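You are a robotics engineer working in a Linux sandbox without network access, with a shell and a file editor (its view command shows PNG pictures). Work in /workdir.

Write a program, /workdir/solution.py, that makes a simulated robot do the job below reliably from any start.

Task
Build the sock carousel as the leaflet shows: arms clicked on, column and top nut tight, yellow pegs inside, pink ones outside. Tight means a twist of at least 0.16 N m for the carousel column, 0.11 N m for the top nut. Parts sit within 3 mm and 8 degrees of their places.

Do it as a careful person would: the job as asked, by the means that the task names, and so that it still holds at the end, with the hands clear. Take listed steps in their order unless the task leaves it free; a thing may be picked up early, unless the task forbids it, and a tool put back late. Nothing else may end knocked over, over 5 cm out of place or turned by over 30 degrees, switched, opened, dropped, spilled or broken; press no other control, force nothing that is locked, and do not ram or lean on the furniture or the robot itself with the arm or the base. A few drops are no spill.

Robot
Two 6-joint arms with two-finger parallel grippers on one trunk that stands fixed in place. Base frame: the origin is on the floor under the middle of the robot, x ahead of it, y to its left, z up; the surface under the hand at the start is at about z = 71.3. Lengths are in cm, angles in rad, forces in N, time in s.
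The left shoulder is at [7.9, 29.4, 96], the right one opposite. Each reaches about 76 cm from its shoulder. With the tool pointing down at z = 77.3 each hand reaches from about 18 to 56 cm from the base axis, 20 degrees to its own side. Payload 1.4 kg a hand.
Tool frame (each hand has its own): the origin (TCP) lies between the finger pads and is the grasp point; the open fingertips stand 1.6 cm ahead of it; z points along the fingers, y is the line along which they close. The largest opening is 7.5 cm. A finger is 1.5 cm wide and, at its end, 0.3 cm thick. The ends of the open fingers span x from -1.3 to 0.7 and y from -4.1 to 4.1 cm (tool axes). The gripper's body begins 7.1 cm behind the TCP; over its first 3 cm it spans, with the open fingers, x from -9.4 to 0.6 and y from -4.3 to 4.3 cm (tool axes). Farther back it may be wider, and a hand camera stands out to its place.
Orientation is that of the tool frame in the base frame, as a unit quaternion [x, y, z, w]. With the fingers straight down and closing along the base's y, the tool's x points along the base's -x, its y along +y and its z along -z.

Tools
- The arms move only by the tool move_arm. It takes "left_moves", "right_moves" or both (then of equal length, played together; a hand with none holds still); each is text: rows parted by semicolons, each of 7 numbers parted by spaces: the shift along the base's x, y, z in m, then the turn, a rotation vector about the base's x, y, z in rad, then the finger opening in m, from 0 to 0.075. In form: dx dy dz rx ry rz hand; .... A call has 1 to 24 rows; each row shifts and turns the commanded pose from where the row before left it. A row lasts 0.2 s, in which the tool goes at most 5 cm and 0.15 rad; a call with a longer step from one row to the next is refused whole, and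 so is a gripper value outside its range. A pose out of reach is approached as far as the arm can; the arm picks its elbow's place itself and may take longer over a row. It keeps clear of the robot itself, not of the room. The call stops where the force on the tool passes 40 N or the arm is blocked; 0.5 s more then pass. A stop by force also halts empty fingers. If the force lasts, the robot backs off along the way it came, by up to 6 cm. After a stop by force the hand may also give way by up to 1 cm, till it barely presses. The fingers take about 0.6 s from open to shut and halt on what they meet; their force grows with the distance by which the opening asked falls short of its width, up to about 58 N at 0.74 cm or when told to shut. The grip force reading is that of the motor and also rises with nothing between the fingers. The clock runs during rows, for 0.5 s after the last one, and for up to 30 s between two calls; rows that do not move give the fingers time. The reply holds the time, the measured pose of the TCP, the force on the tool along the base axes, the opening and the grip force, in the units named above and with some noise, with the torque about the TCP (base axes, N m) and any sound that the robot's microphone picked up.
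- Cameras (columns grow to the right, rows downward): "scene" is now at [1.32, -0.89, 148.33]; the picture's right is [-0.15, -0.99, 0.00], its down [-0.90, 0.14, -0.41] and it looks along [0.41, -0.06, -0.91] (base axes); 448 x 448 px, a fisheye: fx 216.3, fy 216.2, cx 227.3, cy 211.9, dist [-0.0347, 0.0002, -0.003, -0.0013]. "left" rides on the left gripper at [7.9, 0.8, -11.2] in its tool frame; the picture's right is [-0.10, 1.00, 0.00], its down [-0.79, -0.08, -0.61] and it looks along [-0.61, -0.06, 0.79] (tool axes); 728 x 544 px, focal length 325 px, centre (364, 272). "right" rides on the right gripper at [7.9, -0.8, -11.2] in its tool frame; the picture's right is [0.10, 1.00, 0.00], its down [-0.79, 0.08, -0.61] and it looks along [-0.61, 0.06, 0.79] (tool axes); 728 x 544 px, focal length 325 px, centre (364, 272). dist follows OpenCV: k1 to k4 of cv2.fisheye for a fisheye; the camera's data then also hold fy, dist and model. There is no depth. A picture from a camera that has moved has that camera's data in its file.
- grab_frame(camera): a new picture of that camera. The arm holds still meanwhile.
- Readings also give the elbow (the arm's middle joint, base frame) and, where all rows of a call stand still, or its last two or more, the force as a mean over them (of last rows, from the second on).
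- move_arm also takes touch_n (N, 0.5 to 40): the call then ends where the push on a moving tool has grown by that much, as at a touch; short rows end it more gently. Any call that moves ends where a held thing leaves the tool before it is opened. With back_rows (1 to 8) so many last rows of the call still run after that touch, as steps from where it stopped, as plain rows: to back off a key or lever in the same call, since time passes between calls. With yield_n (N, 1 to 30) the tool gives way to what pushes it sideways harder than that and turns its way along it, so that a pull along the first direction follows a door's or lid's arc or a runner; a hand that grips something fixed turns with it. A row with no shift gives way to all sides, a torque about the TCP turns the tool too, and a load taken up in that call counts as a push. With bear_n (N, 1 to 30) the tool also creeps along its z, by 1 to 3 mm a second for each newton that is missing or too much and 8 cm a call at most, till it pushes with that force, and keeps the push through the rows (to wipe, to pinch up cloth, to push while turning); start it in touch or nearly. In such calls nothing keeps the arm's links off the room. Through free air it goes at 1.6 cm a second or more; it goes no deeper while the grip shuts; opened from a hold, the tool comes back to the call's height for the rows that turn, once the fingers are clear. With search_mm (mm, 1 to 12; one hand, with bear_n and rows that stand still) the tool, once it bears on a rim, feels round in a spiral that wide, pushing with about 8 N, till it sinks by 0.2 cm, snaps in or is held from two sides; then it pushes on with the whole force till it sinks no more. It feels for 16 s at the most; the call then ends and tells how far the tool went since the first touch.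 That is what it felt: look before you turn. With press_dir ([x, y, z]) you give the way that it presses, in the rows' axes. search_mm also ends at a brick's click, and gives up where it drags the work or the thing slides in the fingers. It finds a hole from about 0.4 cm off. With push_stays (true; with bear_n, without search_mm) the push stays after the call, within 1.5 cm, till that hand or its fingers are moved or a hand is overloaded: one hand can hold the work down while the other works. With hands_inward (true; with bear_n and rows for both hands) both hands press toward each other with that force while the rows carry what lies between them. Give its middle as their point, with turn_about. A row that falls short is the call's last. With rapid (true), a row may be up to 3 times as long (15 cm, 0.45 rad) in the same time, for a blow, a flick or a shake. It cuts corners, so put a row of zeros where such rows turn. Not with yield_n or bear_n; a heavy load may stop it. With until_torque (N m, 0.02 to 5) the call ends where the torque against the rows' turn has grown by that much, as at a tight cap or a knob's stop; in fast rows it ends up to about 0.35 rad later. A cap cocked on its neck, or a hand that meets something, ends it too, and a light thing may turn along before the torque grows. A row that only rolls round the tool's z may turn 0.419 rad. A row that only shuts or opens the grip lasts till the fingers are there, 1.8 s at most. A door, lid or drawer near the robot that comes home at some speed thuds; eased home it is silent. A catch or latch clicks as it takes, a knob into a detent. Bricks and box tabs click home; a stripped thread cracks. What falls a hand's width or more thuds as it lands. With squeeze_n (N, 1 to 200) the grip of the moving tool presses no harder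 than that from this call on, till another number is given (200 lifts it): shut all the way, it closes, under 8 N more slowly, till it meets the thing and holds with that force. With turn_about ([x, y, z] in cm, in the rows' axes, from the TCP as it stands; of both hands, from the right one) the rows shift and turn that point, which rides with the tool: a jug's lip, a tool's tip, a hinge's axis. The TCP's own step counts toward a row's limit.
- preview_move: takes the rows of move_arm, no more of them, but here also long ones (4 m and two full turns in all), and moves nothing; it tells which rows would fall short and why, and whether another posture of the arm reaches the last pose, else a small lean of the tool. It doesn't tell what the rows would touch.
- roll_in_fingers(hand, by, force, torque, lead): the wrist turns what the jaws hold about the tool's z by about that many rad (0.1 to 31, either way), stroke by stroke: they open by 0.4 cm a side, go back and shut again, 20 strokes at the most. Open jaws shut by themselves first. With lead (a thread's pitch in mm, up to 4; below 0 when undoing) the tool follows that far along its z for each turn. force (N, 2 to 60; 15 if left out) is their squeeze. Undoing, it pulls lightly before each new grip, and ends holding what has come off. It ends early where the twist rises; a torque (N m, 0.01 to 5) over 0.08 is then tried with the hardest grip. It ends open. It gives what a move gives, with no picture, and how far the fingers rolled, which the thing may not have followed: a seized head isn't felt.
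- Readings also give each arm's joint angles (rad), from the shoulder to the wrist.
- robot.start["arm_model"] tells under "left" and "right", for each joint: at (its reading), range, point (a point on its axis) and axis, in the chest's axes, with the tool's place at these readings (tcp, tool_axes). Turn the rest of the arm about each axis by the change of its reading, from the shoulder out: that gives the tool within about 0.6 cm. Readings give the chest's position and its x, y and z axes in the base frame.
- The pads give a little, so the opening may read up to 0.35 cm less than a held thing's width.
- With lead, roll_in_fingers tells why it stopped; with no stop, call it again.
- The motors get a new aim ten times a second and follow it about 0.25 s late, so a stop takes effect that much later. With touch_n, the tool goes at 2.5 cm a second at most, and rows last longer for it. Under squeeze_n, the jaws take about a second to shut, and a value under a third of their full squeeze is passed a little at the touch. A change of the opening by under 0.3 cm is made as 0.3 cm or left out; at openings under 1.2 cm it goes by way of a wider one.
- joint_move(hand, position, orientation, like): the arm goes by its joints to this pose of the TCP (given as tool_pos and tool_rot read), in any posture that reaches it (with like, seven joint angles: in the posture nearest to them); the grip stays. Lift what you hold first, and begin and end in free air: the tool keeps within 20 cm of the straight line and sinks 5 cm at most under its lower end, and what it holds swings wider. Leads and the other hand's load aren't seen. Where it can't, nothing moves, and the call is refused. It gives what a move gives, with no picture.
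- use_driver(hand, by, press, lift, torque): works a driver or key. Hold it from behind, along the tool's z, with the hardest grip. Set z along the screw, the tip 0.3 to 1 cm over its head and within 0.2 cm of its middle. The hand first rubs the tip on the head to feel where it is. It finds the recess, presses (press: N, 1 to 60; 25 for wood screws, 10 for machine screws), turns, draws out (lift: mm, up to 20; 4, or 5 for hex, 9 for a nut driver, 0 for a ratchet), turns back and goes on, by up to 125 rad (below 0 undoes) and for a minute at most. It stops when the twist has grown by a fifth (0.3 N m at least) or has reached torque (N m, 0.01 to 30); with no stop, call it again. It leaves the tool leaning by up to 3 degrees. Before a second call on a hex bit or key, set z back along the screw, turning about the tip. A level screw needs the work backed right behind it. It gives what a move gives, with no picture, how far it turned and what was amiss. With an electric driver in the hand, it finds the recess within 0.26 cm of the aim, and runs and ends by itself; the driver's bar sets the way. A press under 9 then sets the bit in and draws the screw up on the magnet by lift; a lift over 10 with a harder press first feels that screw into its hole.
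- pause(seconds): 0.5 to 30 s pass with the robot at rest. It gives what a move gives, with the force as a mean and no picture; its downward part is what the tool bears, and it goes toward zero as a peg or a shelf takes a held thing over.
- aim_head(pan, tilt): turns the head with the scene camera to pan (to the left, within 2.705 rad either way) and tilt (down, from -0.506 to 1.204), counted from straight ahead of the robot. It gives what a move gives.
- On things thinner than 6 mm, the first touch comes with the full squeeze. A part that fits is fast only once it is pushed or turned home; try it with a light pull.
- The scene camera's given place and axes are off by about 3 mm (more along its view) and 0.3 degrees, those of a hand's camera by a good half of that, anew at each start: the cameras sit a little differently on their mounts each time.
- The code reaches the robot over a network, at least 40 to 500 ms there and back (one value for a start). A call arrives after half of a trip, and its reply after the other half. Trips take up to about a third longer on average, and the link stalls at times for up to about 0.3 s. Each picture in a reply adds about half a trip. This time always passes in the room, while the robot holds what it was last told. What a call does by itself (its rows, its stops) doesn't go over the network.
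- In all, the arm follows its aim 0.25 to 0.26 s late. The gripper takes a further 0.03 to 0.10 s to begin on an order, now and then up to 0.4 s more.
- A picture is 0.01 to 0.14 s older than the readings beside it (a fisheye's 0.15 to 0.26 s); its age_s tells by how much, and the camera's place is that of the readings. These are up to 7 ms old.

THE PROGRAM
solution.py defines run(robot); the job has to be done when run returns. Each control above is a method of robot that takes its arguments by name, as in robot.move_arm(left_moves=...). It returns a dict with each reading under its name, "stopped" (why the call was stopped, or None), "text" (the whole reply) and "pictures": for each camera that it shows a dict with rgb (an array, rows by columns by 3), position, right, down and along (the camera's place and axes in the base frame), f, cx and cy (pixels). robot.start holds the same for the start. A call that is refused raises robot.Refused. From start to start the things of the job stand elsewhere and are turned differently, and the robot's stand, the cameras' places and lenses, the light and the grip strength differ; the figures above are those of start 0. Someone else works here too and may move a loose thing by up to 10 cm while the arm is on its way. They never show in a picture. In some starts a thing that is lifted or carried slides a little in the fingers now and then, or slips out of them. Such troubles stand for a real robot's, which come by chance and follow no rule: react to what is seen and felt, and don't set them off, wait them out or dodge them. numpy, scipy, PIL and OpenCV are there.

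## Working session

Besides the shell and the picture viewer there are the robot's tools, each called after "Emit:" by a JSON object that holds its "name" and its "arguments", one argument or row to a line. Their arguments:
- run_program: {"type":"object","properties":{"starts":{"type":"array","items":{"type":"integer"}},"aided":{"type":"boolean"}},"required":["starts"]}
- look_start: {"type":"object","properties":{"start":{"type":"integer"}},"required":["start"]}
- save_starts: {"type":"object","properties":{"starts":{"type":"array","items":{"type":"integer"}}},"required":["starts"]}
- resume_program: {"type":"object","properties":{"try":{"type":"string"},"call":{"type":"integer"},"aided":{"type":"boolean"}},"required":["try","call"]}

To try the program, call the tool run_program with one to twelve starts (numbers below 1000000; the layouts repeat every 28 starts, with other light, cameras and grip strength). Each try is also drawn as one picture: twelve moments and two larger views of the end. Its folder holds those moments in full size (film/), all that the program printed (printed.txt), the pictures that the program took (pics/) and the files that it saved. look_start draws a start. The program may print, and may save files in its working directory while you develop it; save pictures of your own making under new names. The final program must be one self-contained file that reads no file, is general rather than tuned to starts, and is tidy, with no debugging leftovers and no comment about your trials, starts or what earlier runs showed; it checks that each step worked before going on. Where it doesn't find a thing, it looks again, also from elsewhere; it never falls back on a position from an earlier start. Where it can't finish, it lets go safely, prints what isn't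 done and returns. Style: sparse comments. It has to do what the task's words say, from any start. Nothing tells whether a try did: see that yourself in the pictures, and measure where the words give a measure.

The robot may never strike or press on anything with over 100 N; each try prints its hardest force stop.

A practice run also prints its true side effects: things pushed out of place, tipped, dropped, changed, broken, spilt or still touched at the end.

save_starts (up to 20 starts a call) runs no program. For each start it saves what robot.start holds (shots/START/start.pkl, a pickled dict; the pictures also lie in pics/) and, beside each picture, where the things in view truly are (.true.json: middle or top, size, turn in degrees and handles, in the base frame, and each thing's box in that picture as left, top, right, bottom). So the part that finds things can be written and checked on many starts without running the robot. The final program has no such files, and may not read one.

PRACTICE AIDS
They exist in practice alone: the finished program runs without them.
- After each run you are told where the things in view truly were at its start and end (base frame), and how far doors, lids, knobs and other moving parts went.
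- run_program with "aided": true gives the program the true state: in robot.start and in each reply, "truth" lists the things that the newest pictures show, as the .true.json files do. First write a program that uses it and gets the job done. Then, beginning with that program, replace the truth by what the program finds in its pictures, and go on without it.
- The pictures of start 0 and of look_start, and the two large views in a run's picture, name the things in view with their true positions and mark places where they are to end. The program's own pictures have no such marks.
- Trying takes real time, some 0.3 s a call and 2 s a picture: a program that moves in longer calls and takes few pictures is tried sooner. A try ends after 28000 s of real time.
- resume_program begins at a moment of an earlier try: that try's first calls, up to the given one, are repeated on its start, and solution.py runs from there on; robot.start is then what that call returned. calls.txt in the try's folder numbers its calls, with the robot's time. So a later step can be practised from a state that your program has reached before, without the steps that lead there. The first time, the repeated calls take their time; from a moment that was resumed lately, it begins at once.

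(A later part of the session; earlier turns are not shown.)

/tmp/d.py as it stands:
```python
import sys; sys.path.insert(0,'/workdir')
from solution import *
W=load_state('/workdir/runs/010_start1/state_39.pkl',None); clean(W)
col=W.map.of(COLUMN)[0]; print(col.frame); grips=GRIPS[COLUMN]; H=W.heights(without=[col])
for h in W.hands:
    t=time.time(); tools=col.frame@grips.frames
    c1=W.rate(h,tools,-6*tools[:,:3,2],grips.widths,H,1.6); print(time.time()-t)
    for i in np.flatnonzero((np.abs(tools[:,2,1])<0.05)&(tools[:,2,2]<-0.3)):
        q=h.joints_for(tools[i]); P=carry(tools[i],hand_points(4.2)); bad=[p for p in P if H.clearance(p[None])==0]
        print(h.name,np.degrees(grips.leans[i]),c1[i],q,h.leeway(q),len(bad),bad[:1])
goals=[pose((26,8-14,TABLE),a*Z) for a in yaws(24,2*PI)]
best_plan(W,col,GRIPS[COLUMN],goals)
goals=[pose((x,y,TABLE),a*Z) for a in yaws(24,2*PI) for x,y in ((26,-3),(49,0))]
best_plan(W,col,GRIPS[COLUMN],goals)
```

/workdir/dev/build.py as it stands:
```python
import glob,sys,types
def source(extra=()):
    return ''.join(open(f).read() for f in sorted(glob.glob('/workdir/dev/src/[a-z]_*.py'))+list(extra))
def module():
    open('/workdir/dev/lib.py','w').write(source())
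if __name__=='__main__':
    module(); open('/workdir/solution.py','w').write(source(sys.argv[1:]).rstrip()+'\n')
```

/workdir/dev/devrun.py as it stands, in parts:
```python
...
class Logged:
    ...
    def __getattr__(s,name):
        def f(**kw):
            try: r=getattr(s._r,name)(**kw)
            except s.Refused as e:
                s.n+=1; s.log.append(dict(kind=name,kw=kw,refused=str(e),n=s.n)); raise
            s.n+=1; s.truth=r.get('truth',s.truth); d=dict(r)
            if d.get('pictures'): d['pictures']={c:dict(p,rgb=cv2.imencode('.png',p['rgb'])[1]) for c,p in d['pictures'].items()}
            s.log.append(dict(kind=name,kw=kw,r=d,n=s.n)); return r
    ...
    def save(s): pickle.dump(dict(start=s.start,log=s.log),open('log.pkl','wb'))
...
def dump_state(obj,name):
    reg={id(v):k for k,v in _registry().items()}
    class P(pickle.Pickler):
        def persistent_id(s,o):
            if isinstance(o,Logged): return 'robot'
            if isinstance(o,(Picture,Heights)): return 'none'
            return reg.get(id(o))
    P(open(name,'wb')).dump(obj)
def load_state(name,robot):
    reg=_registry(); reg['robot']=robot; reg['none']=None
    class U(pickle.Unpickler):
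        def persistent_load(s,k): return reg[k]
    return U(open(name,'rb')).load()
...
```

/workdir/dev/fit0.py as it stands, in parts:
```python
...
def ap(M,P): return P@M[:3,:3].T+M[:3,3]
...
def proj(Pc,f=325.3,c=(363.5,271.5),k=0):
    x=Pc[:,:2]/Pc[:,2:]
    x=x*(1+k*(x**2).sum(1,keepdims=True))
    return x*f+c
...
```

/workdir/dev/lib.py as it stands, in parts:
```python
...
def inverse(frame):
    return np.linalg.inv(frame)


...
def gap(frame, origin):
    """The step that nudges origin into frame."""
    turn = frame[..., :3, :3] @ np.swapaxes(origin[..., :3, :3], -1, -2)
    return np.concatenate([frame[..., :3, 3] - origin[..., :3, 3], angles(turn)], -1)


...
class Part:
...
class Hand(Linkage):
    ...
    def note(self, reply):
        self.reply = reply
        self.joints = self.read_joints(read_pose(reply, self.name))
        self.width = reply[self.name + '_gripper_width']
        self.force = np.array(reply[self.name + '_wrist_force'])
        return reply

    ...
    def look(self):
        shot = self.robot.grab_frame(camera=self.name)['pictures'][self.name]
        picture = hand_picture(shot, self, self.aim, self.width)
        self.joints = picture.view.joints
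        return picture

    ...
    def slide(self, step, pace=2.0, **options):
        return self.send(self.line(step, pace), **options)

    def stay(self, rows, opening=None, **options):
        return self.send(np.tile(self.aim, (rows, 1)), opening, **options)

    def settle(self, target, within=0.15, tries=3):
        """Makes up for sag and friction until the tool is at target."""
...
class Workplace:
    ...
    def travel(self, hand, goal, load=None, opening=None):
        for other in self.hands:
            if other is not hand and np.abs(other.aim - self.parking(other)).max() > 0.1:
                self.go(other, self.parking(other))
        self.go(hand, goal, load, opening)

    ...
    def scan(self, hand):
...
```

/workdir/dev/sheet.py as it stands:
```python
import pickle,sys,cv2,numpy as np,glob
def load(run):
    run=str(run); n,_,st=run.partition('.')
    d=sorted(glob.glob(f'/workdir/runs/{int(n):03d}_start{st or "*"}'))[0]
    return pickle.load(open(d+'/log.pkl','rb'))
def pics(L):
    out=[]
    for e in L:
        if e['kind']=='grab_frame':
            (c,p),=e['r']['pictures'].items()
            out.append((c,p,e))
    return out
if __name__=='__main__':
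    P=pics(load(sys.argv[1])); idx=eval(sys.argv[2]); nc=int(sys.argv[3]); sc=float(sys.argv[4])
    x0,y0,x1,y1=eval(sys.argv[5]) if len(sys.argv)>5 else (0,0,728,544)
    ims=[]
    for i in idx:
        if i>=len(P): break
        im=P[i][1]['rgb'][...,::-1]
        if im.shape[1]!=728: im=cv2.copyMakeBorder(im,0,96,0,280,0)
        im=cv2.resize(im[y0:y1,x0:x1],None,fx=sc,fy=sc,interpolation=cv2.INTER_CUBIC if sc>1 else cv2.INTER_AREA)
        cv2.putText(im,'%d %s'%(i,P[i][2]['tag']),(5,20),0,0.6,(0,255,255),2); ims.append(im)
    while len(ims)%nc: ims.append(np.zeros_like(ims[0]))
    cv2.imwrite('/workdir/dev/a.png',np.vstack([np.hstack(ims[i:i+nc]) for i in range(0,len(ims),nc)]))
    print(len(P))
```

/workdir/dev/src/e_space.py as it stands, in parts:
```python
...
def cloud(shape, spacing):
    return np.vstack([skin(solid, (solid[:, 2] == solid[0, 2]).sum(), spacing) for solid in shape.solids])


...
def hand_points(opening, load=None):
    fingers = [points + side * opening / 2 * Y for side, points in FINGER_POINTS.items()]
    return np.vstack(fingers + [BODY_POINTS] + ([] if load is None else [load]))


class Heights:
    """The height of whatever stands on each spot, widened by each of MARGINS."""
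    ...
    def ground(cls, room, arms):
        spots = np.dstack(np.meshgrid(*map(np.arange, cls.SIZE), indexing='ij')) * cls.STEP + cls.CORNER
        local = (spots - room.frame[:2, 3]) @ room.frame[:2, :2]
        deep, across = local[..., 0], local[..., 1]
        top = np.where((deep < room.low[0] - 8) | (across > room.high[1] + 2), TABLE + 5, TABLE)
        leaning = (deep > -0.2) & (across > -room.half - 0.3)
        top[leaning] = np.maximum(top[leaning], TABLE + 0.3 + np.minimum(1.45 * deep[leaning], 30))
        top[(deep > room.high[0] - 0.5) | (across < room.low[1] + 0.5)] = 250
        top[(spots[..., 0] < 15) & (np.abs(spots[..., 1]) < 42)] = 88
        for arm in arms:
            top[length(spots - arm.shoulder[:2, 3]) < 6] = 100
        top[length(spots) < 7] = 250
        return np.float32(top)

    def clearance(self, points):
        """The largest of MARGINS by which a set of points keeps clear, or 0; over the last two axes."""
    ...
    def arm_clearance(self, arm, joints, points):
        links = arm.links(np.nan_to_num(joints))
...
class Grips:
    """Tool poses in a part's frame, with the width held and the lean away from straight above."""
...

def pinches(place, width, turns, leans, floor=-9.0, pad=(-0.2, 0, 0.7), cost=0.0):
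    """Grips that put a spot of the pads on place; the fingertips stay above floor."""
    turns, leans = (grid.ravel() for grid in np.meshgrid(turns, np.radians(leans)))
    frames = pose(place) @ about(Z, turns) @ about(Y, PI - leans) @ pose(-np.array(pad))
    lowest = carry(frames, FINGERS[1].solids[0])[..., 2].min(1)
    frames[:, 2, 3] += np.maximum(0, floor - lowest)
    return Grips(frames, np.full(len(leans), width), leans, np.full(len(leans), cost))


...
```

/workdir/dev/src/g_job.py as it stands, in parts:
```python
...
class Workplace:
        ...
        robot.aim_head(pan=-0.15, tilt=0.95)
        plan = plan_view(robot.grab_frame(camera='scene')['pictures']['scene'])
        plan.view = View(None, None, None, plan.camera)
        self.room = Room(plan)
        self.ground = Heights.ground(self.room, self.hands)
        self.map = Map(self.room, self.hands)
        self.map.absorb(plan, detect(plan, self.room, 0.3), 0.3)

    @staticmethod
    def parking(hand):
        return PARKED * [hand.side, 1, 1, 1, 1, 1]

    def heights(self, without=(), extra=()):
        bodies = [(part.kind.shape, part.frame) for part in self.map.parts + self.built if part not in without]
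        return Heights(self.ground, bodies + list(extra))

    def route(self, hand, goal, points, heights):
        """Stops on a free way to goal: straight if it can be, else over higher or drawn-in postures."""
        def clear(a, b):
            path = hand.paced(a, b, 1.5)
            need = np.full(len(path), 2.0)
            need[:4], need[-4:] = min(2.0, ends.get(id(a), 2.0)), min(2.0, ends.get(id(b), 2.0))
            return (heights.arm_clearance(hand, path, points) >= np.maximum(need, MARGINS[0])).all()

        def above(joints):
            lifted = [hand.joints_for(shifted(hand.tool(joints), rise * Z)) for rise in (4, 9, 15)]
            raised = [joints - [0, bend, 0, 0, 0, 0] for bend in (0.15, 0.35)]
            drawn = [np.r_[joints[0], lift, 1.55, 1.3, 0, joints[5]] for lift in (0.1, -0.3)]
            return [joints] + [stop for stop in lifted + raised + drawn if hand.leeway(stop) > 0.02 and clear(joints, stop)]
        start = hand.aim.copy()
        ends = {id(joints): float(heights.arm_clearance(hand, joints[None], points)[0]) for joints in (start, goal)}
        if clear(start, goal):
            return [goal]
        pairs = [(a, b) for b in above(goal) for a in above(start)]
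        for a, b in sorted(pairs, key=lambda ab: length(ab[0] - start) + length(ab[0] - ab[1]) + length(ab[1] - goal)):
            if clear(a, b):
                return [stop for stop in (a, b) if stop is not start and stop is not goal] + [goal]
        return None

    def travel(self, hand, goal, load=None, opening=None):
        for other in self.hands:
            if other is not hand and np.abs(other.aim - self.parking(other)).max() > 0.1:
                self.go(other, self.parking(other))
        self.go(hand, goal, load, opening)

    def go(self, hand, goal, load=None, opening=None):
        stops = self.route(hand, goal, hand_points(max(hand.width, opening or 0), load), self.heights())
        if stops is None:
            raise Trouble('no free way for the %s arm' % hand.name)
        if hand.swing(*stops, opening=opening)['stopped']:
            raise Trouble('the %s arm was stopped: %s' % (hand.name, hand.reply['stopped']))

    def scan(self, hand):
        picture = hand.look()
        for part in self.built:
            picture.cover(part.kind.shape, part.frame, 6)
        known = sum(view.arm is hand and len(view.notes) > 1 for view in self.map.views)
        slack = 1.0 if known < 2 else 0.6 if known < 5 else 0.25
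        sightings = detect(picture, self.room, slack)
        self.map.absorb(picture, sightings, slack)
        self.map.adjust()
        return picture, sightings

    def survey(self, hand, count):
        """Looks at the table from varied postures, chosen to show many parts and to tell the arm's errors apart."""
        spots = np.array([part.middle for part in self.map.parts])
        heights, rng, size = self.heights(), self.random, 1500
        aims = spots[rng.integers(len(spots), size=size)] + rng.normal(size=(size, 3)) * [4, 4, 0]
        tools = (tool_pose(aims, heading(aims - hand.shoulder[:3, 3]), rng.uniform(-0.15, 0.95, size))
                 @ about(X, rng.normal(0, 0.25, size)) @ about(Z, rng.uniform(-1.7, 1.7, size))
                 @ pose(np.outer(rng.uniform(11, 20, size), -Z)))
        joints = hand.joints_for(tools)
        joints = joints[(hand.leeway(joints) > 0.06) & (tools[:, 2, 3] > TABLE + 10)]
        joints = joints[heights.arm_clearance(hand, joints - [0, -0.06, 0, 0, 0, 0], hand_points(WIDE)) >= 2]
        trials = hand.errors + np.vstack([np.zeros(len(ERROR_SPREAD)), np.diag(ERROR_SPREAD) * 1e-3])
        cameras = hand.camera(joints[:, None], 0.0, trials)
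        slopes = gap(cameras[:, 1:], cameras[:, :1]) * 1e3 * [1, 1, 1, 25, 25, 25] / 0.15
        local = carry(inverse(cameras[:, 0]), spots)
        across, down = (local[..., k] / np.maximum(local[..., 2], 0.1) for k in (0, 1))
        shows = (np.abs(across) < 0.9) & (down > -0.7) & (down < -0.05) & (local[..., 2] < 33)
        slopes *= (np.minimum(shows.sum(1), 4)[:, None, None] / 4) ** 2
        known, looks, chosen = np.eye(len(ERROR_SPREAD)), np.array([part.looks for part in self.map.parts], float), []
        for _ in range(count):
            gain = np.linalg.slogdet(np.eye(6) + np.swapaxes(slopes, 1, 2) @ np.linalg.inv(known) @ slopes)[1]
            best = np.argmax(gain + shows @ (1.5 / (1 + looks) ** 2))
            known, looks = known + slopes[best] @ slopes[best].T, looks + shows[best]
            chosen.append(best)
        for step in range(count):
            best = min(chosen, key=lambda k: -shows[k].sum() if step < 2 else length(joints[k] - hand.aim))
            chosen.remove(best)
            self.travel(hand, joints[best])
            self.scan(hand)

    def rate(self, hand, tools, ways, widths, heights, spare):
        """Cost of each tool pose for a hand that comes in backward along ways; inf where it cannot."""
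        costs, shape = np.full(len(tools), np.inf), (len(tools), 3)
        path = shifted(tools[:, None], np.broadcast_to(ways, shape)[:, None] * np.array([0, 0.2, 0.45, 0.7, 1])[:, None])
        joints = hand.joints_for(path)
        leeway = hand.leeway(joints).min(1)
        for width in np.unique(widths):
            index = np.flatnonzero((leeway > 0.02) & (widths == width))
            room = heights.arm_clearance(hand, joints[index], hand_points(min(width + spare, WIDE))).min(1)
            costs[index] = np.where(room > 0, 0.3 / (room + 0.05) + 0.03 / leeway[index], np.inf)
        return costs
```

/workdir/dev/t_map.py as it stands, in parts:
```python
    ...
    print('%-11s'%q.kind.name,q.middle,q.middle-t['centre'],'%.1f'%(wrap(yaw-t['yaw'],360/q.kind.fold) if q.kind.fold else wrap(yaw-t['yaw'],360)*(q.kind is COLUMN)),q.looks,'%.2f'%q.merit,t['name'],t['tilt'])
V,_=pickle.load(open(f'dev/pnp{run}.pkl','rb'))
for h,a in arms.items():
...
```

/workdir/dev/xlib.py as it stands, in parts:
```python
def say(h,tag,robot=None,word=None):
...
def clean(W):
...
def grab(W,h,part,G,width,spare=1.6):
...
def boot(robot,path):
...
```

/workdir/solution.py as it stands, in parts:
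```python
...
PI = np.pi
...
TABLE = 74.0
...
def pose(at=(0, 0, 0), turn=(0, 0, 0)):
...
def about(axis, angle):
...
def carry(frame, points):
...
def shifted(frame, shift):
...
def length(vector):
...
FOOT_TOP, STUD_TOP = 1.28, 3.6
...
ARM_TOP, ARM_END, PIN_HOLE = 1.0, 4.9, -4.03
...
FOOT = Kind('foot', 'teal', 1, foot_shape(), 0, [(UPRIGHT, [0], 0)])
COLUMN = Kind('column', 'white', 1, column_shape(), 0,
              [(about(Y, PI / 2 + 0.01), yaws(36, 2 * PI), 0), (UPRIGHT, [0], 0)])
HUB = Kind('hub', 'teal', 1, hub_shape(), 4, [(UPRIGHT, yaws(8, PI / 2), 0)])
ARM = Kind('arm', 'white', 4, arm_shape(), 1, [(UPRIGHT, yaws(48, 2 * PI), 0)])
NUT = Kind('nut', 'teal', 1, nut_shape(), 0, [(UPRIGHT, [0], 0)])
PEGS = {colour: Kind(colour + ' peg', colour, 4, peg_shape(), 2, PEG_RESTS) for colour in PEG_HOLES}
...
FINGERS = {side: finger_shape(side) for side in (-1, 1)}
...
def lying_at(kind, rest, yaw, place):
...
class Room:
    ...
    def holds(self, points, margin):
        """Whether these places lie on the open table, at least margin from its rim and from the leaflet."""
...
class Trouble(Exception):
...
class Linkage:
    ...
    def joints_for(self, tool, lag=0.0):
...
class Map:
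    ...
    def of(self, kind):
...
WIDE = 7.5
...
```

```bash
cd /workdir && python3 /tmp/d.py | grep "inf \["; python3 dev/sheet.py 8 "[2,3,4,5,6,7]" 3 1.6 "(280,60,680,400)"
```

```text
left -75.0 inf [-1.01  0.68  1.8   0.58 -0.23 -1.17] 0.8924479645643106 17 [array([14.53, -7.18, 86.16])]
left -59.99999999999999 inf [-1.12  0.64  1.91  0.44 -0.49 -1.25] 0.8105888778321912 42 [array([12.74, -7.44, 83.59])]
left -50.0 inf [-1.2   0.65  1.96  0.37 -0.67 -1.3 ] 0.7582238920450579 44 [array([11.6 , -7.61, 80.9 ])]
left -40.0 inf [-1.27  0.68  1.99  0.31 -0.85 -1.35] 0.6852040521386185 46 [array([10.95, -7.71, 78.04])]
left -29.999999999999996 inf [-1.33  0.74  1.99  0.27 -1.03 -1.41] 0.5030312843746525 51 [array([10.79, -7.74, 75.11])]
left 29.999999999999996 inf [-1.44  0.98  1.88  0.33 -1.04  1.51] 0.4950839730218086 150 [array([22.63, -0.43, 73.82])]
left 40.0 inf [-1.41  0.88  1.93  0.33 -0.87  1.57] 0.48978698118971087 90 [array([19.21,  0.38, 74.05])]
left 50.0 inf [-1.37  0.8   1.95  0.36 -0.69  1.63] 0.4332778825621961 43 [array([13.69, -0.43, 75.98])]
left 59.99999999999999 inf [-1.31  0.73  1.96  0.41 -0.51  1.68] 0.37596824781742066 24 [array([13.94, -0.4 , 78.21])]
left 68.0 inf [-1.26  0.69  1.94  0.46 -0.37  1.73] 0.32807128695888466 12 [array([14.41, -0.33, 79.95])]
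left 75.0 inf [-1.21  0.67  1.92  0.51 -0.25  1.78] 0.2838691577738621 3 [array([14.53, -0.01, 81.9 ])]
right -75.0 inf [0.92 0.5  2.14 0.31 0.15 0.77] 0.9191640696732 17 [array([14.53, -7.18, 86.16])]
right -59.99999999999999 inf [1.02 0.42 2.34 0.02 0.37 0.82] 0.7177725076835757 42 [array([12.74, -7.44, 83.59])]
right -50.0 inf [ 1.1   0.42  2.45 -0.19  0.53  0.84] 0.6055189086877366 44 [array([11.6 , -7.61, 80.9 ])]
right -40.0 inf [ 1.18  0.47  2.54 -0.42  0.7   0.83] 0.5137814036730322 46 [array([10.95, -7.71, 78.04])]
right -29.999999999999996 inf [ 1.25  0.56  2.61 -0.7   0.87  0.8 ] 0.4457974802458988 51 [array([10.79, -7.74, 75.11])]
right 29.999999999999996 inf [ 1.4   0.89  2.55 -0.8   0.95 -2.13] -0.07488529689939583 150 [array([22.63, -0.43, 73.82])]
right 40.0 inf [ 1.36  0.73  2.56 -0.55  0.78 -2.09] -0.026545275037939575 90 [array([19.21,  0.38, 74.05])]
right 50.0 inf [ 1.3   0.6   2.54 -0.33  0.61 -2.08] -0.02526550803777816 43 [array([13.69, -0.43, 75.98])]
right 59.99999999999999 inf [ 1.23  0.51  2.49 -0.13  0.43 -2.11] -0.05152927061774282 24 [array([13.94, -0.4 , 78.21])]
right 68.0 inf [ 1.16  0.46  2.43  0.03  0.3  -2.15] -0.08593532383950508 12 [array([14.41, -0.33, 79.95])]
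right 75.0 inf [ 1.11  0.45  2.36  0.17  0.19 -2.18] -0.12348261650077585 3 [array([14.53, -0.01, 81.9 ])]
right 90.0 inf [ 0.99  0.48  2.18  0.47 -0.03 -2.28] -0.2223406529846077 0 []
29
```

View /workdir/dev/a.png

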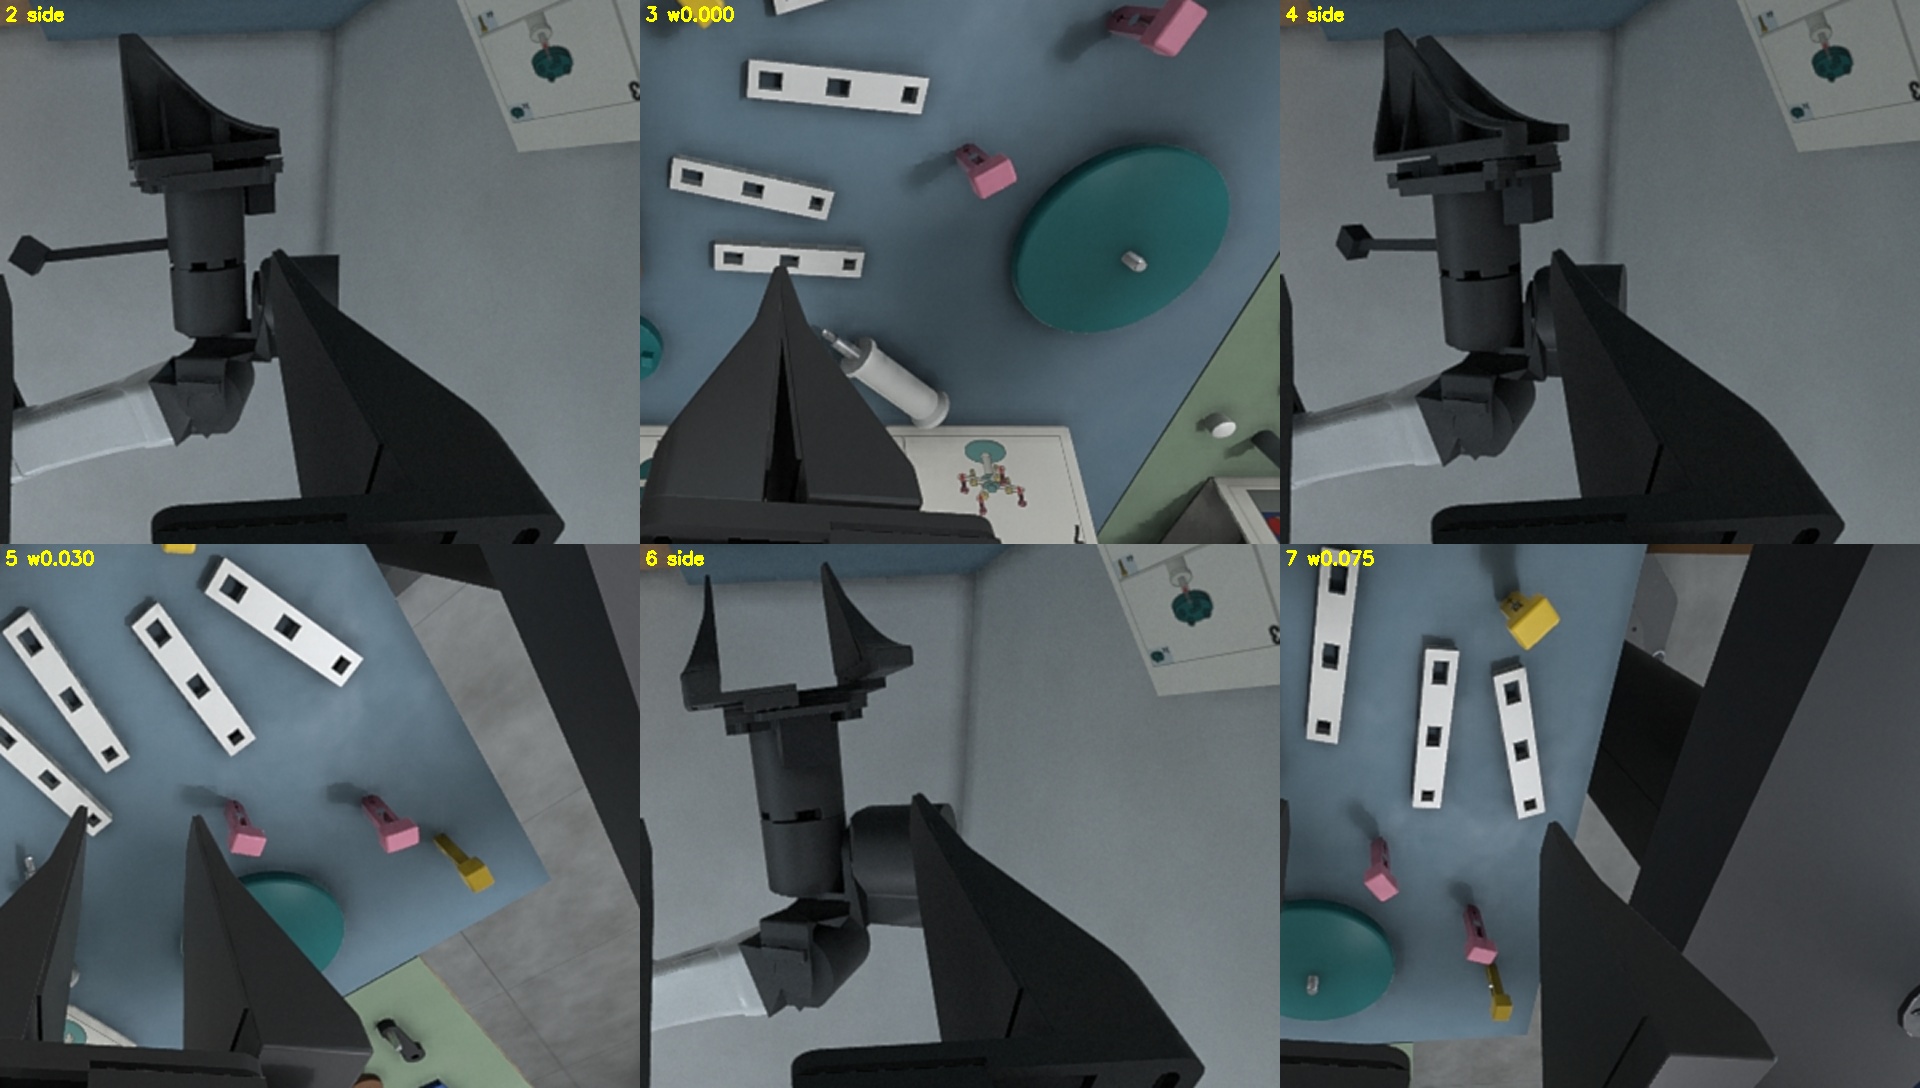

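```bash
cd /workdir && cat > /tmp/b.py <<'E'
import sys,pickle; sys.path.insert(0,'/workdir/dev')
from lib import *; from sheet import load,pics
from fit0 import proj,ap
ims=[]
for run in ('7.1','7.10','7.17'):
    V,_=pickle.load(open(f'dev/pnp{run}.pkl','rb')); P=pics(load(run))
    for v in V:
        if v['good']<0.6 or v['n']<150: continue
        Ci=np.linalg.inv(v['C']); line=np.linspace((15,-43,84),(15,43,84),80); Xc=ap(Ci,line); u=proj(Xc)
        n=((Xc[:,2]>3)&(u[:,0]>0)&(u[:,0]<728)&(u[:,1]>0)&(u[:,1]<400)).sum()
        if n>14:
            im=np.clip(P[v['i']][1]['rgb'][...,::-1].astype(float)*2.2,0,255).astype(np.uint8).copy()
            for (x,z),c in (((15.7,86),(0,0,255)),((15.7,80),(0,255,0))):
                Xc=ap(Ci,np.linspace((x,-43,z),(x,43,z),80)); u=proj(Xc[Xc[:,2]>1]); cv2.polylines(im,[np.int32(u)],False,c,1)
            cv2.putText(im,'%s %d %s'%(run,v['i'],np.round(v['C'][:3,3])),(5,530),0,.7,(0,255,255),2); ims.append((v['C'][2,3],im))
ims=[im for _,im in sorted(ims,key=lambda t:t[0])]; print(len(ims)); ims=ims[:4]+ims[-2:]
cv2.imwrite('dev/a.png',cv2.resize(np.vstack([np.hstack(ims[:3]),np.hstack(ims[3:6])]),None,fx=.8,fy=.8,interpolation=cv2.INTER_AREA))
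E
python3 /tmp/b.py
```

```text
73
```

View /workdir/dev/a.png

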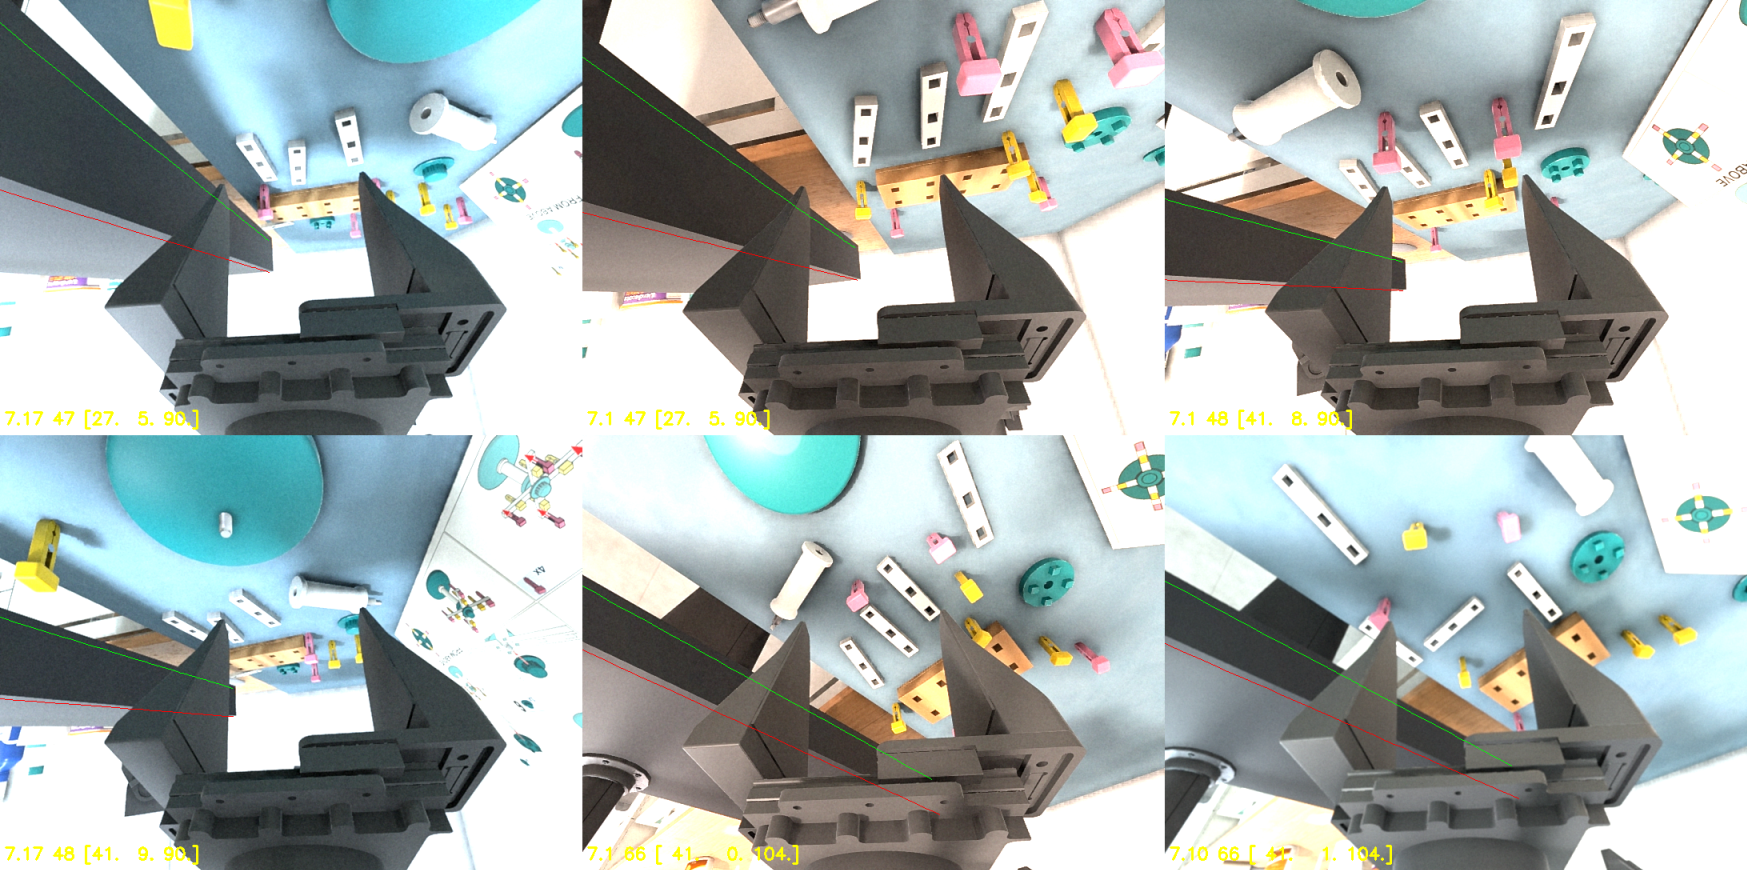

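```bash
cd /workdir/dev/src && python3 - <<'E'
s=open('e_space.py').read()
s=s.replace("top[(spots[..., 0] < 15) & (np.abs(spots[..., 1]) < 42)] = 88","top[(spots[..., 0] < 16.3) & (np.abs(spots[..., 1]) < 43.5)] = 86.5")
i=s.index("def pinches"); s=s[:i]+'''def pinches(place, width, leans, floor=-9.0, pad=(-0.2, 0, 0.7), turn=0.0, cost=0.0):
    """Grips that put a spot of the pads on place; the fingertips stay above floor."""
    leans = np.radians(leans)
    frames = pose(place, turn * Z) @ about(Y, PI - leans) @ pose(-np.array(pad))
    frames[:, 2, 3] += np.maximum(0, floor - carry(frames, FINGERS[1].solids[0])[..., 2].min(1))
    return Grips(frames, np.full(len(leans), width), leans, cost + 0.5 * leans ** 2)


def variants(kind, frame):
    """The poses that are the same to a gripper."""
    return frame @ about(Z, yaws(1 if kind is ARM else 2 if kind in PEGS.values() else 36, 2 * PI))


FLAT_LEANS = [-30, -15, 0, 10, 20, 30, 40, 46, 52, 57]
STEEP_LEANS = [-90, -75, -60, -50, -40, -30, -15, 0, 10, 20, 30, 40, 50, 60, 68, 75, 90]
COLUMN_GRIP = pinches((0, 0, 7.0), 2.64, [0], pad=(0, 0, 0.8))
GRIPS = {COLUMN: COLUMN_GRIP + pinches((0, 0, 5.5), 2.64, [lean for lean in STEEP_LEANS if abs(lean) > 25],
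                                       pad=(-0.4, 0, 0.6)),
         HUB: pinches((0, 0, 0.5), 5.8, FLAT_LEANS, 0.2),
         NUT: pinches((0, 0, 1.0), 2.6, FLAT_LEANS, 0.5),
         ARM: (pinches((PIN_HOLE + 0.2, 0, 0.5), 1.8, FLAT_LEANS, 0.2)
               + pinches((PIN_HOLE + 0.8, 0, 0.5), 1.8, FLAT_LEANS, 0.2, turn=PI, cost=0.5)),
         **{kind: pinches((0, 0, 4.7), 1.38, STEEP_LEANS) for kind in PEGS.values()}}


@dataclass
class Move:
    """Carrying a part with one grip from source to target; final unless it is only set down for a new grip."""
    cost: float
    hand: 'Hand'
    grip: Grips
    source: np.ndarray
    target: np.ndarray
    final: bool


'''
open('e_space.py','w').write(s)
s=open('g_job.py').read()
i=s.index("    def rate("); s=s[:i]+'''    @staticmethod
    def access(hand, frames, grips, heights, picking):
        """For each grip, the cost of the best of these part poses (inf if none can be served), and that pose."""
        tools = (frames[:, None] @ grips.frames).reshape(-1, 4, 4)
        ways = -6 * tools[:, :3, 2] if picking else np.tile(4 * Z, (len(tools), 1))
        joints = hand.joints_for(shifted(tools[:, None], ways[:, None] * np.array([[0], [0.25], [0.6], [1]])))
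        leeway = hand.leeway(joints).min(1).reshape(len(frames), -1)
        joints = joints.reshape(*leeway.shape, 4, 6)
        guess = 0.04 / np.maximum(leeway, 1e-3) + 0.1 * np.nan_to_num(joints[..., 0, 4:] ** 2).sum(-1)
        guess[leeway < 0.015] = np.inf
        costs = np.full(len(grips.widths), np.inf)
        chosen = np.zeros(len(costs), int)
        for k, width in enumerate(grips.widths):
            points = hand_points(min(width + (1.6 if picking else 0.6), WIDE))
            order = np.argsort(guess[:, k])[:np.isfinite(guess[:, k]).sum()]
            order = order[heights.clearance(carry(tools.reshape(*leeway.shape, 4, 4)[order, k], points)) > 0]
            for batch in np.array_split(order, len(order) // 6 + 1):
                if len(batch) and guess[batch[0], k] + 0.15 < costs[k]:
                    room = heights.arm_clearance(hand, joints[batch, k], points).min(1)
                    total = np.where(room > 0, guess[batch, k] + 0.3 / (room + 0.05), np.inf)
                    if total.min() < costs[k]:
                        costs[k], chosen[k] = total.min(), batch[total.argmin()]
        return costs, frames[chosen]

    def free_spots(self, heights, radius):
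        """Places on the table with room round them, those in easy reach of both arms first."""
        room = cv2.distanceTransform(np.uint8(heights.top <= TABLE), cv2.DIST_L2, 5)[::5, ::5] * heights.STEP
        spots = np.c_[np.argwhere(room > -1) * 5 * heights.STEP + heights.CORNER, np.full(room.size, TABLE)]
        reach = np.array([length((spots - hand.shoulder[:3, 3])[:, :2]) for hand in self.hands])
        score = np.minimum(room.ravel(), radius + 4) - 0.2 * np.abs(reach.min(0) - 36) - 0.1 * reach.max(0)
        score[(room.ravel() < radius + 0.5) | (reach.min(0) > 56) | ~self.room.holds(spots, radius + 1.5)] = -np.inf
        chosen = []
        while np.isfinite(score.max()) and len(chosen) < 14:
            chosen.append(spots[score.argmax()])
            score[length(spots - chosen[-1]) < 5] = -np.inf
        return chosen

    def stages(self, part, heights):
        """Poses in which the part can be set down on the way."""
        kind, here = part.kind, part.middle
        spots = self.free_spots(heights, 2.5) + [here] * bool(self.room.holds(here, 3))
        shape = cloud(kind.shape, 0.8)
        for spot in spots:
            for rest, turns, _ in kind.rests[:2]:
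                upright = rest[2, 2] > 0.9
                for yaw in yaws(1 if upright and kind in (COLUMN, HUB, NUT) else 12, 2 * PI)[:6 if upright and kind.fold == 2 else 12]:
                    frame = lying_at(kind, rest, yaw, spot)
                    points = carry(frame, shape)
                    if heights.clearance(points + 0.2 * Z) >= 1 and self.room.holds(points, 1.5).all():
                        yield frame

    def plan(self, part, goals, grips):
        """The next move that brings the part to one of the goals, held there by one of these grips."""
        kind, heights = part.kind, self.heights(without=[part])
        sources = variants(kind, part.frame)
        ends, moves = {}, []
        for hand in self.hands:
            costs, targets = self.access(hand, goals, grips, heights, False)
            usable = np.flatnonzero(np.isfinite(costs))
            ends[hand] = grips[usable], (costs + grips.costs)[usable]
            starts = self.access(hand, sources, grips[usable], heights, True)
            moves += [Move(cost + rest, hand, grips[[k]], source, targets[k], True)
                      for k, cost, source, rest in zip(usable, *starts, ends[hand][1]) if np.isfinite(cost)]
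        if not any(len(costs) for _, costs in ends.values()):
            raise Trouble('no hand can put the %s in its place' % kind.name)
        best = min(moves, key=lambda move: move.cost, default=None)
        if best and best.cost < DETOUR + 1:
            return best
        firsts = {}
        for hand in self.hands:
            costs, frames = self.access(hand, sources, GRIPS[kind], heights, True)
            order = np.argsort(costs)[:min(8, np.isfinite(costs).sum())]
            firsts[hand] = GRIPS[kind][order], costs[order], frames[order]
        stages = list(self.stages(part, heights))
        found = 0
        for index in self.random.permutation(len(stages))[:120]:
            frames = variants(kind, stages[index])
            for hand, (held, costs, froms) in firsts.items():
                if not len(costs):
                    continue
                down, targets = self.access(hand, frames, held, heights, False)
                k = np.argmin(costs + down)
                if np.isfinite(down[k]):
                    onward = min((self.access(other, frames, last, heights, True)[0] + rest).min(initial=30)
                                 for other, (last, rest) in ends.items() if len(rest))
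                    found += onward < 30
                    moves.append(Move(DETOUR + costs[k] + down[k] + onward, hand, held[[k]], froms[k], targets[k], False))
            if found >= 10:
                break
        return min(moves, key=lambda move: move.cost, default=None)


DETOUR = 2.0


'''
open('g_job.py','w').write(s)
E
cat > /tmp/d.py <<'E'
import sys; sys.path.insert(0,'/workdir')
from solution import *
W=load_state('/workdir/runs/010_start1/state_39.pkl',None); clean(W)
W.ground=Heights.ground(W.room,W.hands)
col=W.map.of(COLUMN)[0]; foot=W.map.of(FOOT)[0]; t=time.time()
for k in range(3):
    m=W.plan(col,variants(COLUMN,shifted(foot.frame,STUD_TOP*Z)),COLUMN_GRIP)
    print(m.cost,m.hand.name,np.degrees(m.grip.leans),m.final,m.target[:3,3],m.target[:3,2],time.time()-t); col.frame=m.target
E
cd /workdir; python3 dev/build.py dev/devrun.py dev/xlib.py dev/x2.py && python3 /tmp/d.py
```

```text
33.159828787828644 right [-90.] False [ 43.15 -48.97  75.69] [-0.87  0.5  -0.01] 1.0040783882141113
3.8175623216362453 right [-60.] False [ 35. -51.  74.] [0. 0. 1.] 1.9123737812042236
0.8539316427955537 right [0.] True [38.13  6.11 77.6 ] [-0. -0.  1.] 1.9484808444976807
```

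```bash
cd /workdir && cat >> dev/xlib.py <<'E'
def fetch(W,part,goals,grips,word=None):
    for hop in range(4):
        m=W.plan(part,goals,grips); h=m.hand
        print('MOVE',m.cost,h.name,np.degrees(m.grip.leans),m.final,m.target[:3,3])
        part.frame=m.source
        held=grab(W,h,part,m.grip.frames[0],m.grip.widths[0]); h.look()
        load=carry(held,cloud(part.kind.shape,0.8))
        tool=m.target@inverse(held)
        W.travel(h,h.joints_for(shifted(tool,4*Z)),load)
        if m.final: return h,held,m
        h.slide(gap(shifted(tool,1*Z),h.here)); h.settle(shifted(tool,1*Z)); h.look(); say(h,'over',word=word)
        h.slide([0,0,-1.6],1.0,touch_n=5); say(h,'touch',word=word)
        h.stay(1,m.grip.widths[0]+2); say(h,'open',word=word)
        W.map.parts.append(Part(part.kind,m.target,rest=m.target))
        h.slide(-7*h.here[:3,2]); pic,S=W.scan(h); say(h,'back',word=word)
        part=min(W.map.of(part.kind),key=lambda p:length(p.frame[:3,3]-m.target[:3,3]))
E
cat > dev/x2.py <<'E'
def run(robot):
    robot,W=boot(robot,'/workdir/runs/010_start1/state_39.pkl')
    try:
        clean(W); W.ground=Heights.ground(W.room,W.hands); col=W.map.of(COLUMN)[0]; foot=W.map.of(FOOT)[0]
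        h,held,m=fetch(W,col,variants(COLUMN,shifted(foot.frame,STUD_TOP*Z)),COLUMN_GRIP,'column')
        tool=m.target@inverse(held)
        h.slide(gap(shifted(tool,.5*Z),h.here)); print(h.settle(shifted(tool,.5*Z))); h.look(); say(h,'over',word='carousel ')
        W.held=held; W.h=h; dump_state(W,'state_%d.pkl'%robot.n)
        h.stay(4,bear_n=8,search_mm=4); say(h,'search',word='column'); h.look()
        for k in range(3):
            h.note(robot.roll_in_fingers(hand=h.name,by=12,force=20,torque=0.2,lead=1.5)); say(h,'roll',word='column'); say(h,'',word='foot'); h.look()
    except Exception: traceback.print_exc(file=sys.stdout)
    robot.save()
E
python3 dev/build.py dev/devrun.py dev/xlib.py dev/x2.py
cat > dev/film.py <<'E'
"""python3 dev/film.py RUN 'call numbers' ncols scale box"""
import pickle,sys,cv2,numpy as np,glob
def runlog(run):
    n,_,st=str(run).partition('.')
    d=sorted(glob.glob(f'/workdir/runs/{int(n):03d}_start{st or "*"}'))[0]
    return d,pickle.load(open(d+'/log.pkl','rb'))
def shots(L):
    for e in L['log']:
        for c,p in (e.get('r',{}).get('pictures') or {}).items(): yield e['n'],c,p,e
def dec(p): return dict(p,rgb=cv2.imdecode(p['rgb'],1))
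if __name__=='__main__':
    d,L=runlog(sys.argv[1]); P=list(shots(L)); print([n for n,*_ in P])
    want=eval(sys.argv[2]); nc=int(sys.argv[3]); sc=float(sys.argv[4]); x0,y0,x1,y1=eval(sys.argv[5]) if len(sys.argv)>5 else (0,0,728,420)
    ims=[]
    for k,(n,c,p,e) in enumerate(P):
        if n in want or k-len(P) in want:
            im=dec(p)['rgb'][...,::-1]
            if im.shape[1]!=728: im=cv2.copyMakeBorder(im,0,96,0,280,0)
            im=cv2.resize(im[y0:y1,x0:x1],None,fx=sc,fy=sc,interpolation=cv2.INTER_CUBIC if sc>1 else cv2.INTER_AREA)
            cv2.putText(im,'%d %s'%(n,c[0]),(5,20),0,0.6,(0,255,255),2); ims.append(im)
    while len(ims)%nc: ims.append(np.zeros_like(ims[0]))
    cv2.imwrite('/workdir/dev/a.png',np.vstack([np.hstack(ims[i:i+nc]) for i in range(0,len(ims),nc)]))
E
```

```text
(no output)
```

Emit:
{"name": "resume_program", "arguments": {
  "try": "010_start1",
  "call": 39,
  "aided": true
}}

```text
start 1: the program ran to its end; ended at 98 s after 6 calls; force stops 0; side effects: none; picture: runs/012_start1/film.png
truly, at the start (base frame, cm): weighted carousel foot middle [37.8, 6.1, 75.8], turned -91.0 degrees; carousel hub middle [48.3, -24.1, 75.1], turned -125.0 degrees; carousel arm middle [23.7, -17.2, 74.5], turned -106.0 degrees; carousel arm middle [30.4, -15.8, 74.5], turned -90.0 degrees; carousel arm middle [36.0, -13.1, 74.5], turned -89.0 degrees; carousel arm middle [46.2, -9.7, 74.5], turned -100.0 degrees; yellow sock peg middle [44.6, -32.5, 76.6], turned 139.0 degrees; yellow sock peg middle [20.9, -27.7, 76.6], turned 162.0 degrees; yellow sock peg middle [41.3, -15.9, 76.6], turned 88.0 degrees; yellow sock peg middle [38.8, -22.3, 76.6], turned 23.0 degrees; pink sock peg middle [32.1,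 -8.1, 76.6], turned 170.0 degrees; pink sock peg middle [41.5, -10.3, 76.6], turned 174.0 degrees; pink sock peg middle [47.9, -37.4, 76.6], turned -103.0 degrees; carousel column middle [26.3, -3.3, 75.6], turned -171.0 degrees; top nut middle [63.9, -34.8, 75.0], turned -179.0 degrees; peg block middle [32.5, -29.5, 75.2], turned -90.0 degrees
truly, at the end (base frame, cm): weighted carousel foot middle [37.8, 6.1, 75.8], turned -91.0 degrees; carousel arm middle [23.7, -17.2, 74.5], turned -106.0 degrees; carousel arm middle [30.4, -15.8, 74.5], turned -90.0 degrees; carousel arm middle [36.0, -13.1, 74.5], turned -89.0 degrees; carousel arm middle [46.2, -9.7, 74.5], turned -100.0 degrees; pink sock peg middle [33.5, -8.6, 75.0], turned 122.0 degrees; carousel column middle [25.9, -3.6, 75.6], turned -86.0 degrees; top nut middle [63.9, -34.8, 75.0], turned -179.0 degrees; peg block middle [32.5, -29.5, 75.2], turned -90.0 degrees; crank grip middle [43.5, 24.5, 75.7], turned 90.0 degrees; crank arm middle [36.5, 28.3, 75.4], turned -90.0 degrees; carousel leaflet middle [64.5, -4.4, 87.3], turned -88.0 degrees; winch bridge middle [38.5, 47.0, 74.4], turned -90.0 degrees; guide roller middle [37.5, 60.5, 75.3], turned -90.0 degrees; brake disc middle [43.0, 33.0, 74.5], turned -90.0 degrees; thumb nut middle [50.0, 33.5, 74.7], turned 90.0 degrees
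0 tcp [26.89 -2.95 78.37] lag [ 0.2  -0.9  -0.3  -1.47 -1.39 -0.55] w 0.00 F [0.7 0.1 2.3] T [0.05, -0.07, 0.04] | None 
[44] lift t=97.3 tcp [26.8  -2.91 82.81] lag [ 0.41  1.57 -0.55 -3.57 -0.96 -0.52] w 0.00 F [ 1.6  0.8 -3.5] T [0.05, -0.08, 0.04] | None 
       carousel column [25.9, -3.6, 75.6] -86.0 91 [73.6, 77.6]
  r = _umath_linalg.det(a, signature=signature)
Traceback (most recent call last):
  File "solution.py", line 1398, in run
    h,held,m=fetch(W,col,variants(COLUMN,shifted(foot.frame,STUD_TOP*Z)),COLUMN_GRIP,'column')
             ~~~~~^^^^^^^^^^^^^^^^^^^^^^^^^^^^^^^^^^^^^^^^^^^^^^^^^^^^^^^^^^^^^^^^^^^^^^^^^^^^
  File "solution.py", line 1386, in fetch
    W.travel(h,h.joints_for(shifted(tool,4*Z)),load)
    ~~~~~~~~^^^^^^^^^^^^^^^^^^^^^^^^^^^^^^^^^^^^^^^^
  File "solution.py", line 1159, in travel
    self.go(hand, goal, load, opening)
    ~~~~~~~^^^^^^^^^^^^^^^^^^^^^^^^^^^
  File "solution.py", line 1162, in go
    stops = self.route(hand, goal, hand_points(max(hand.width, opening or 0), load), self.heights())
  File "solution.py", line 1147, in route
    if clear(start, goal):
       ~~~~~^^^^^^^^^^^^^
  File "solution.py", line 1135, in clear
    path = hand.paced(a, b, 1.5)
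  File "solution.py", line 1065, in paced
    steps = gap(tools[1:], tools[:-1])
  File "solution.py", line 65, in gap
    return np.concatenate([frame[..., :3, 3] - origin[..., :3, 3], angles(turn)], -1)
                                                                   ~~~~~~^^^^^^
  File "solution.py", line 24, in angles
    return Rotation.from_matrix(matrix.reshape(-1, 3, 3)).as_rotvec().reshape(matrix.shape[:-1])
           ~~~~~~~~~~~~~~~~~~~~^^^^^^^^^^^^^^^^^^^^^^^^^^
  File "scipy/spatial/transform/_rotation.pyx", line 1159, in scipy.spatial.transform._rotation.Rotation.from_matrix
numpy.linalg.LinAlgError: SVD did not converge
```

```bash
cd /workdir && cat runs/012*/printed.txt | cut -c1-480; python3 dev/film.py 12 "range(-12,0)" 4 1.0 "(140,30,590,380)"
```

```text
MOVE 33.159828787828644 right [-90.] False [ 43.15 -48.97  75.69]
sight 0.8001962732762806 [ 0.2   0.1  -0.02  0.   -0.   -0.01]
[-0.36 -0.38 -6.37  1.69  0.33  0.03]
[-0.38 -0.39 -4.37  1.69  0.33  0.03]
[42] at t=95.0 tcp [27.3  -2.75 79.4 ] lag [ 0.28 -5.27 -1.67  3.29 -3.9  -5.43] w 4.12 F [ 1.  -1.7  8.8] T [-0.4, -0.48, -0.17] | None 
[43] shut t=96.0 tcp [26.89 -2.95 78.37] lag [ 0.2  -0.9  -0.3  -1.47 -1.39 -0.55] w 0.00 F [0.7 0.1 2.3] T [0.05, -0.07, 0.04] | None 
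[44] lift t=97.3 tcp [26.8  -2.91 82.81] lag [ 0.41  1.57 -0.55 -3.57 -0.96 -0.52] w 0.00 F [ 1.6  0.8 -3.5] T [0.05, -0.08, 0.04] | None 
       carousel column [25.9, -3.6, 75.6] -86.0 91 [73.6, 77.6]
numpy/linalg/_linalg.py:2431: RuntimeWarning: invalid value encountered in det
  r = _umath_linalg.det(a, signature=signature)
Traceback (most recent call last):
  File "solution.py", line 1398, in run
    h,held,m=fetch(W,col,variants(COLUMN,shifted(foot.frame,STUD_TOP*Z)),COLUMN_GRIP,'column')
             ~~~~~^^^^^^^^^^^^^^^^^^^^^^^^^^^^^^^^^^^^^^^^^^^^^^^^^^^^^^^^^^^^^^^^^^^^^^^^^^^^
  File "solution.py", line 1386, in fetch
    W.travel(h,h.joints_for(shifted(tool,4*Z)),load)
    ~~~~~~~~^^^^^^^^^^^^^^^^^^^^^^^^^^^^^^^^^^^^^^^^
  File "solution.py", line 1159, in travel
    self.go(hand, goal, load, opening)
    ~~~~~~~^^^^^^^^^^^^^^^^^^^^^^^^^^^
  File "solution.py", line 1162, in go
    stops = self.route(hand, goal, hand_points(max(hand.width, opening or 0), load), self.heights())
  File "solution.py", line 1147, in route
    if clear(start, goal):
       ~~~~~^^^^^^^^^^^^^
  File "solution.py", line 1135, in clear
    path = hand.paced(a, b, 1.5)
  File "solution.py", line 1065, in paced
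    steps = gap(tools[1:], tools[:-1])
  File "solution.py", line 65, in gap
    return np.concatenate([frame[..., :3, 3] - origin[..., :3, 3], angles(turn)], -1)
                                                                   ~~~~~~^^^^^^
  File "solution.py", line 24, in angles
    return Rotation.from_matrix(matrix.reshape(-1, 3, 3)).as_rotvec().reshape(matrix.shape[:-1])
           ~~~~~~~~~~~~~~~~~~~~^^^^^^^^^^^^^^^^^^^^^^^^^^
  File "scipy/spatial/transform/_rotation.pyx", line 1159, in scipy.spatial.transform._rotation.Rotation.from_matrix
numpy.linalg.LinAlgError: SVD did not converge
[41, 45]
```

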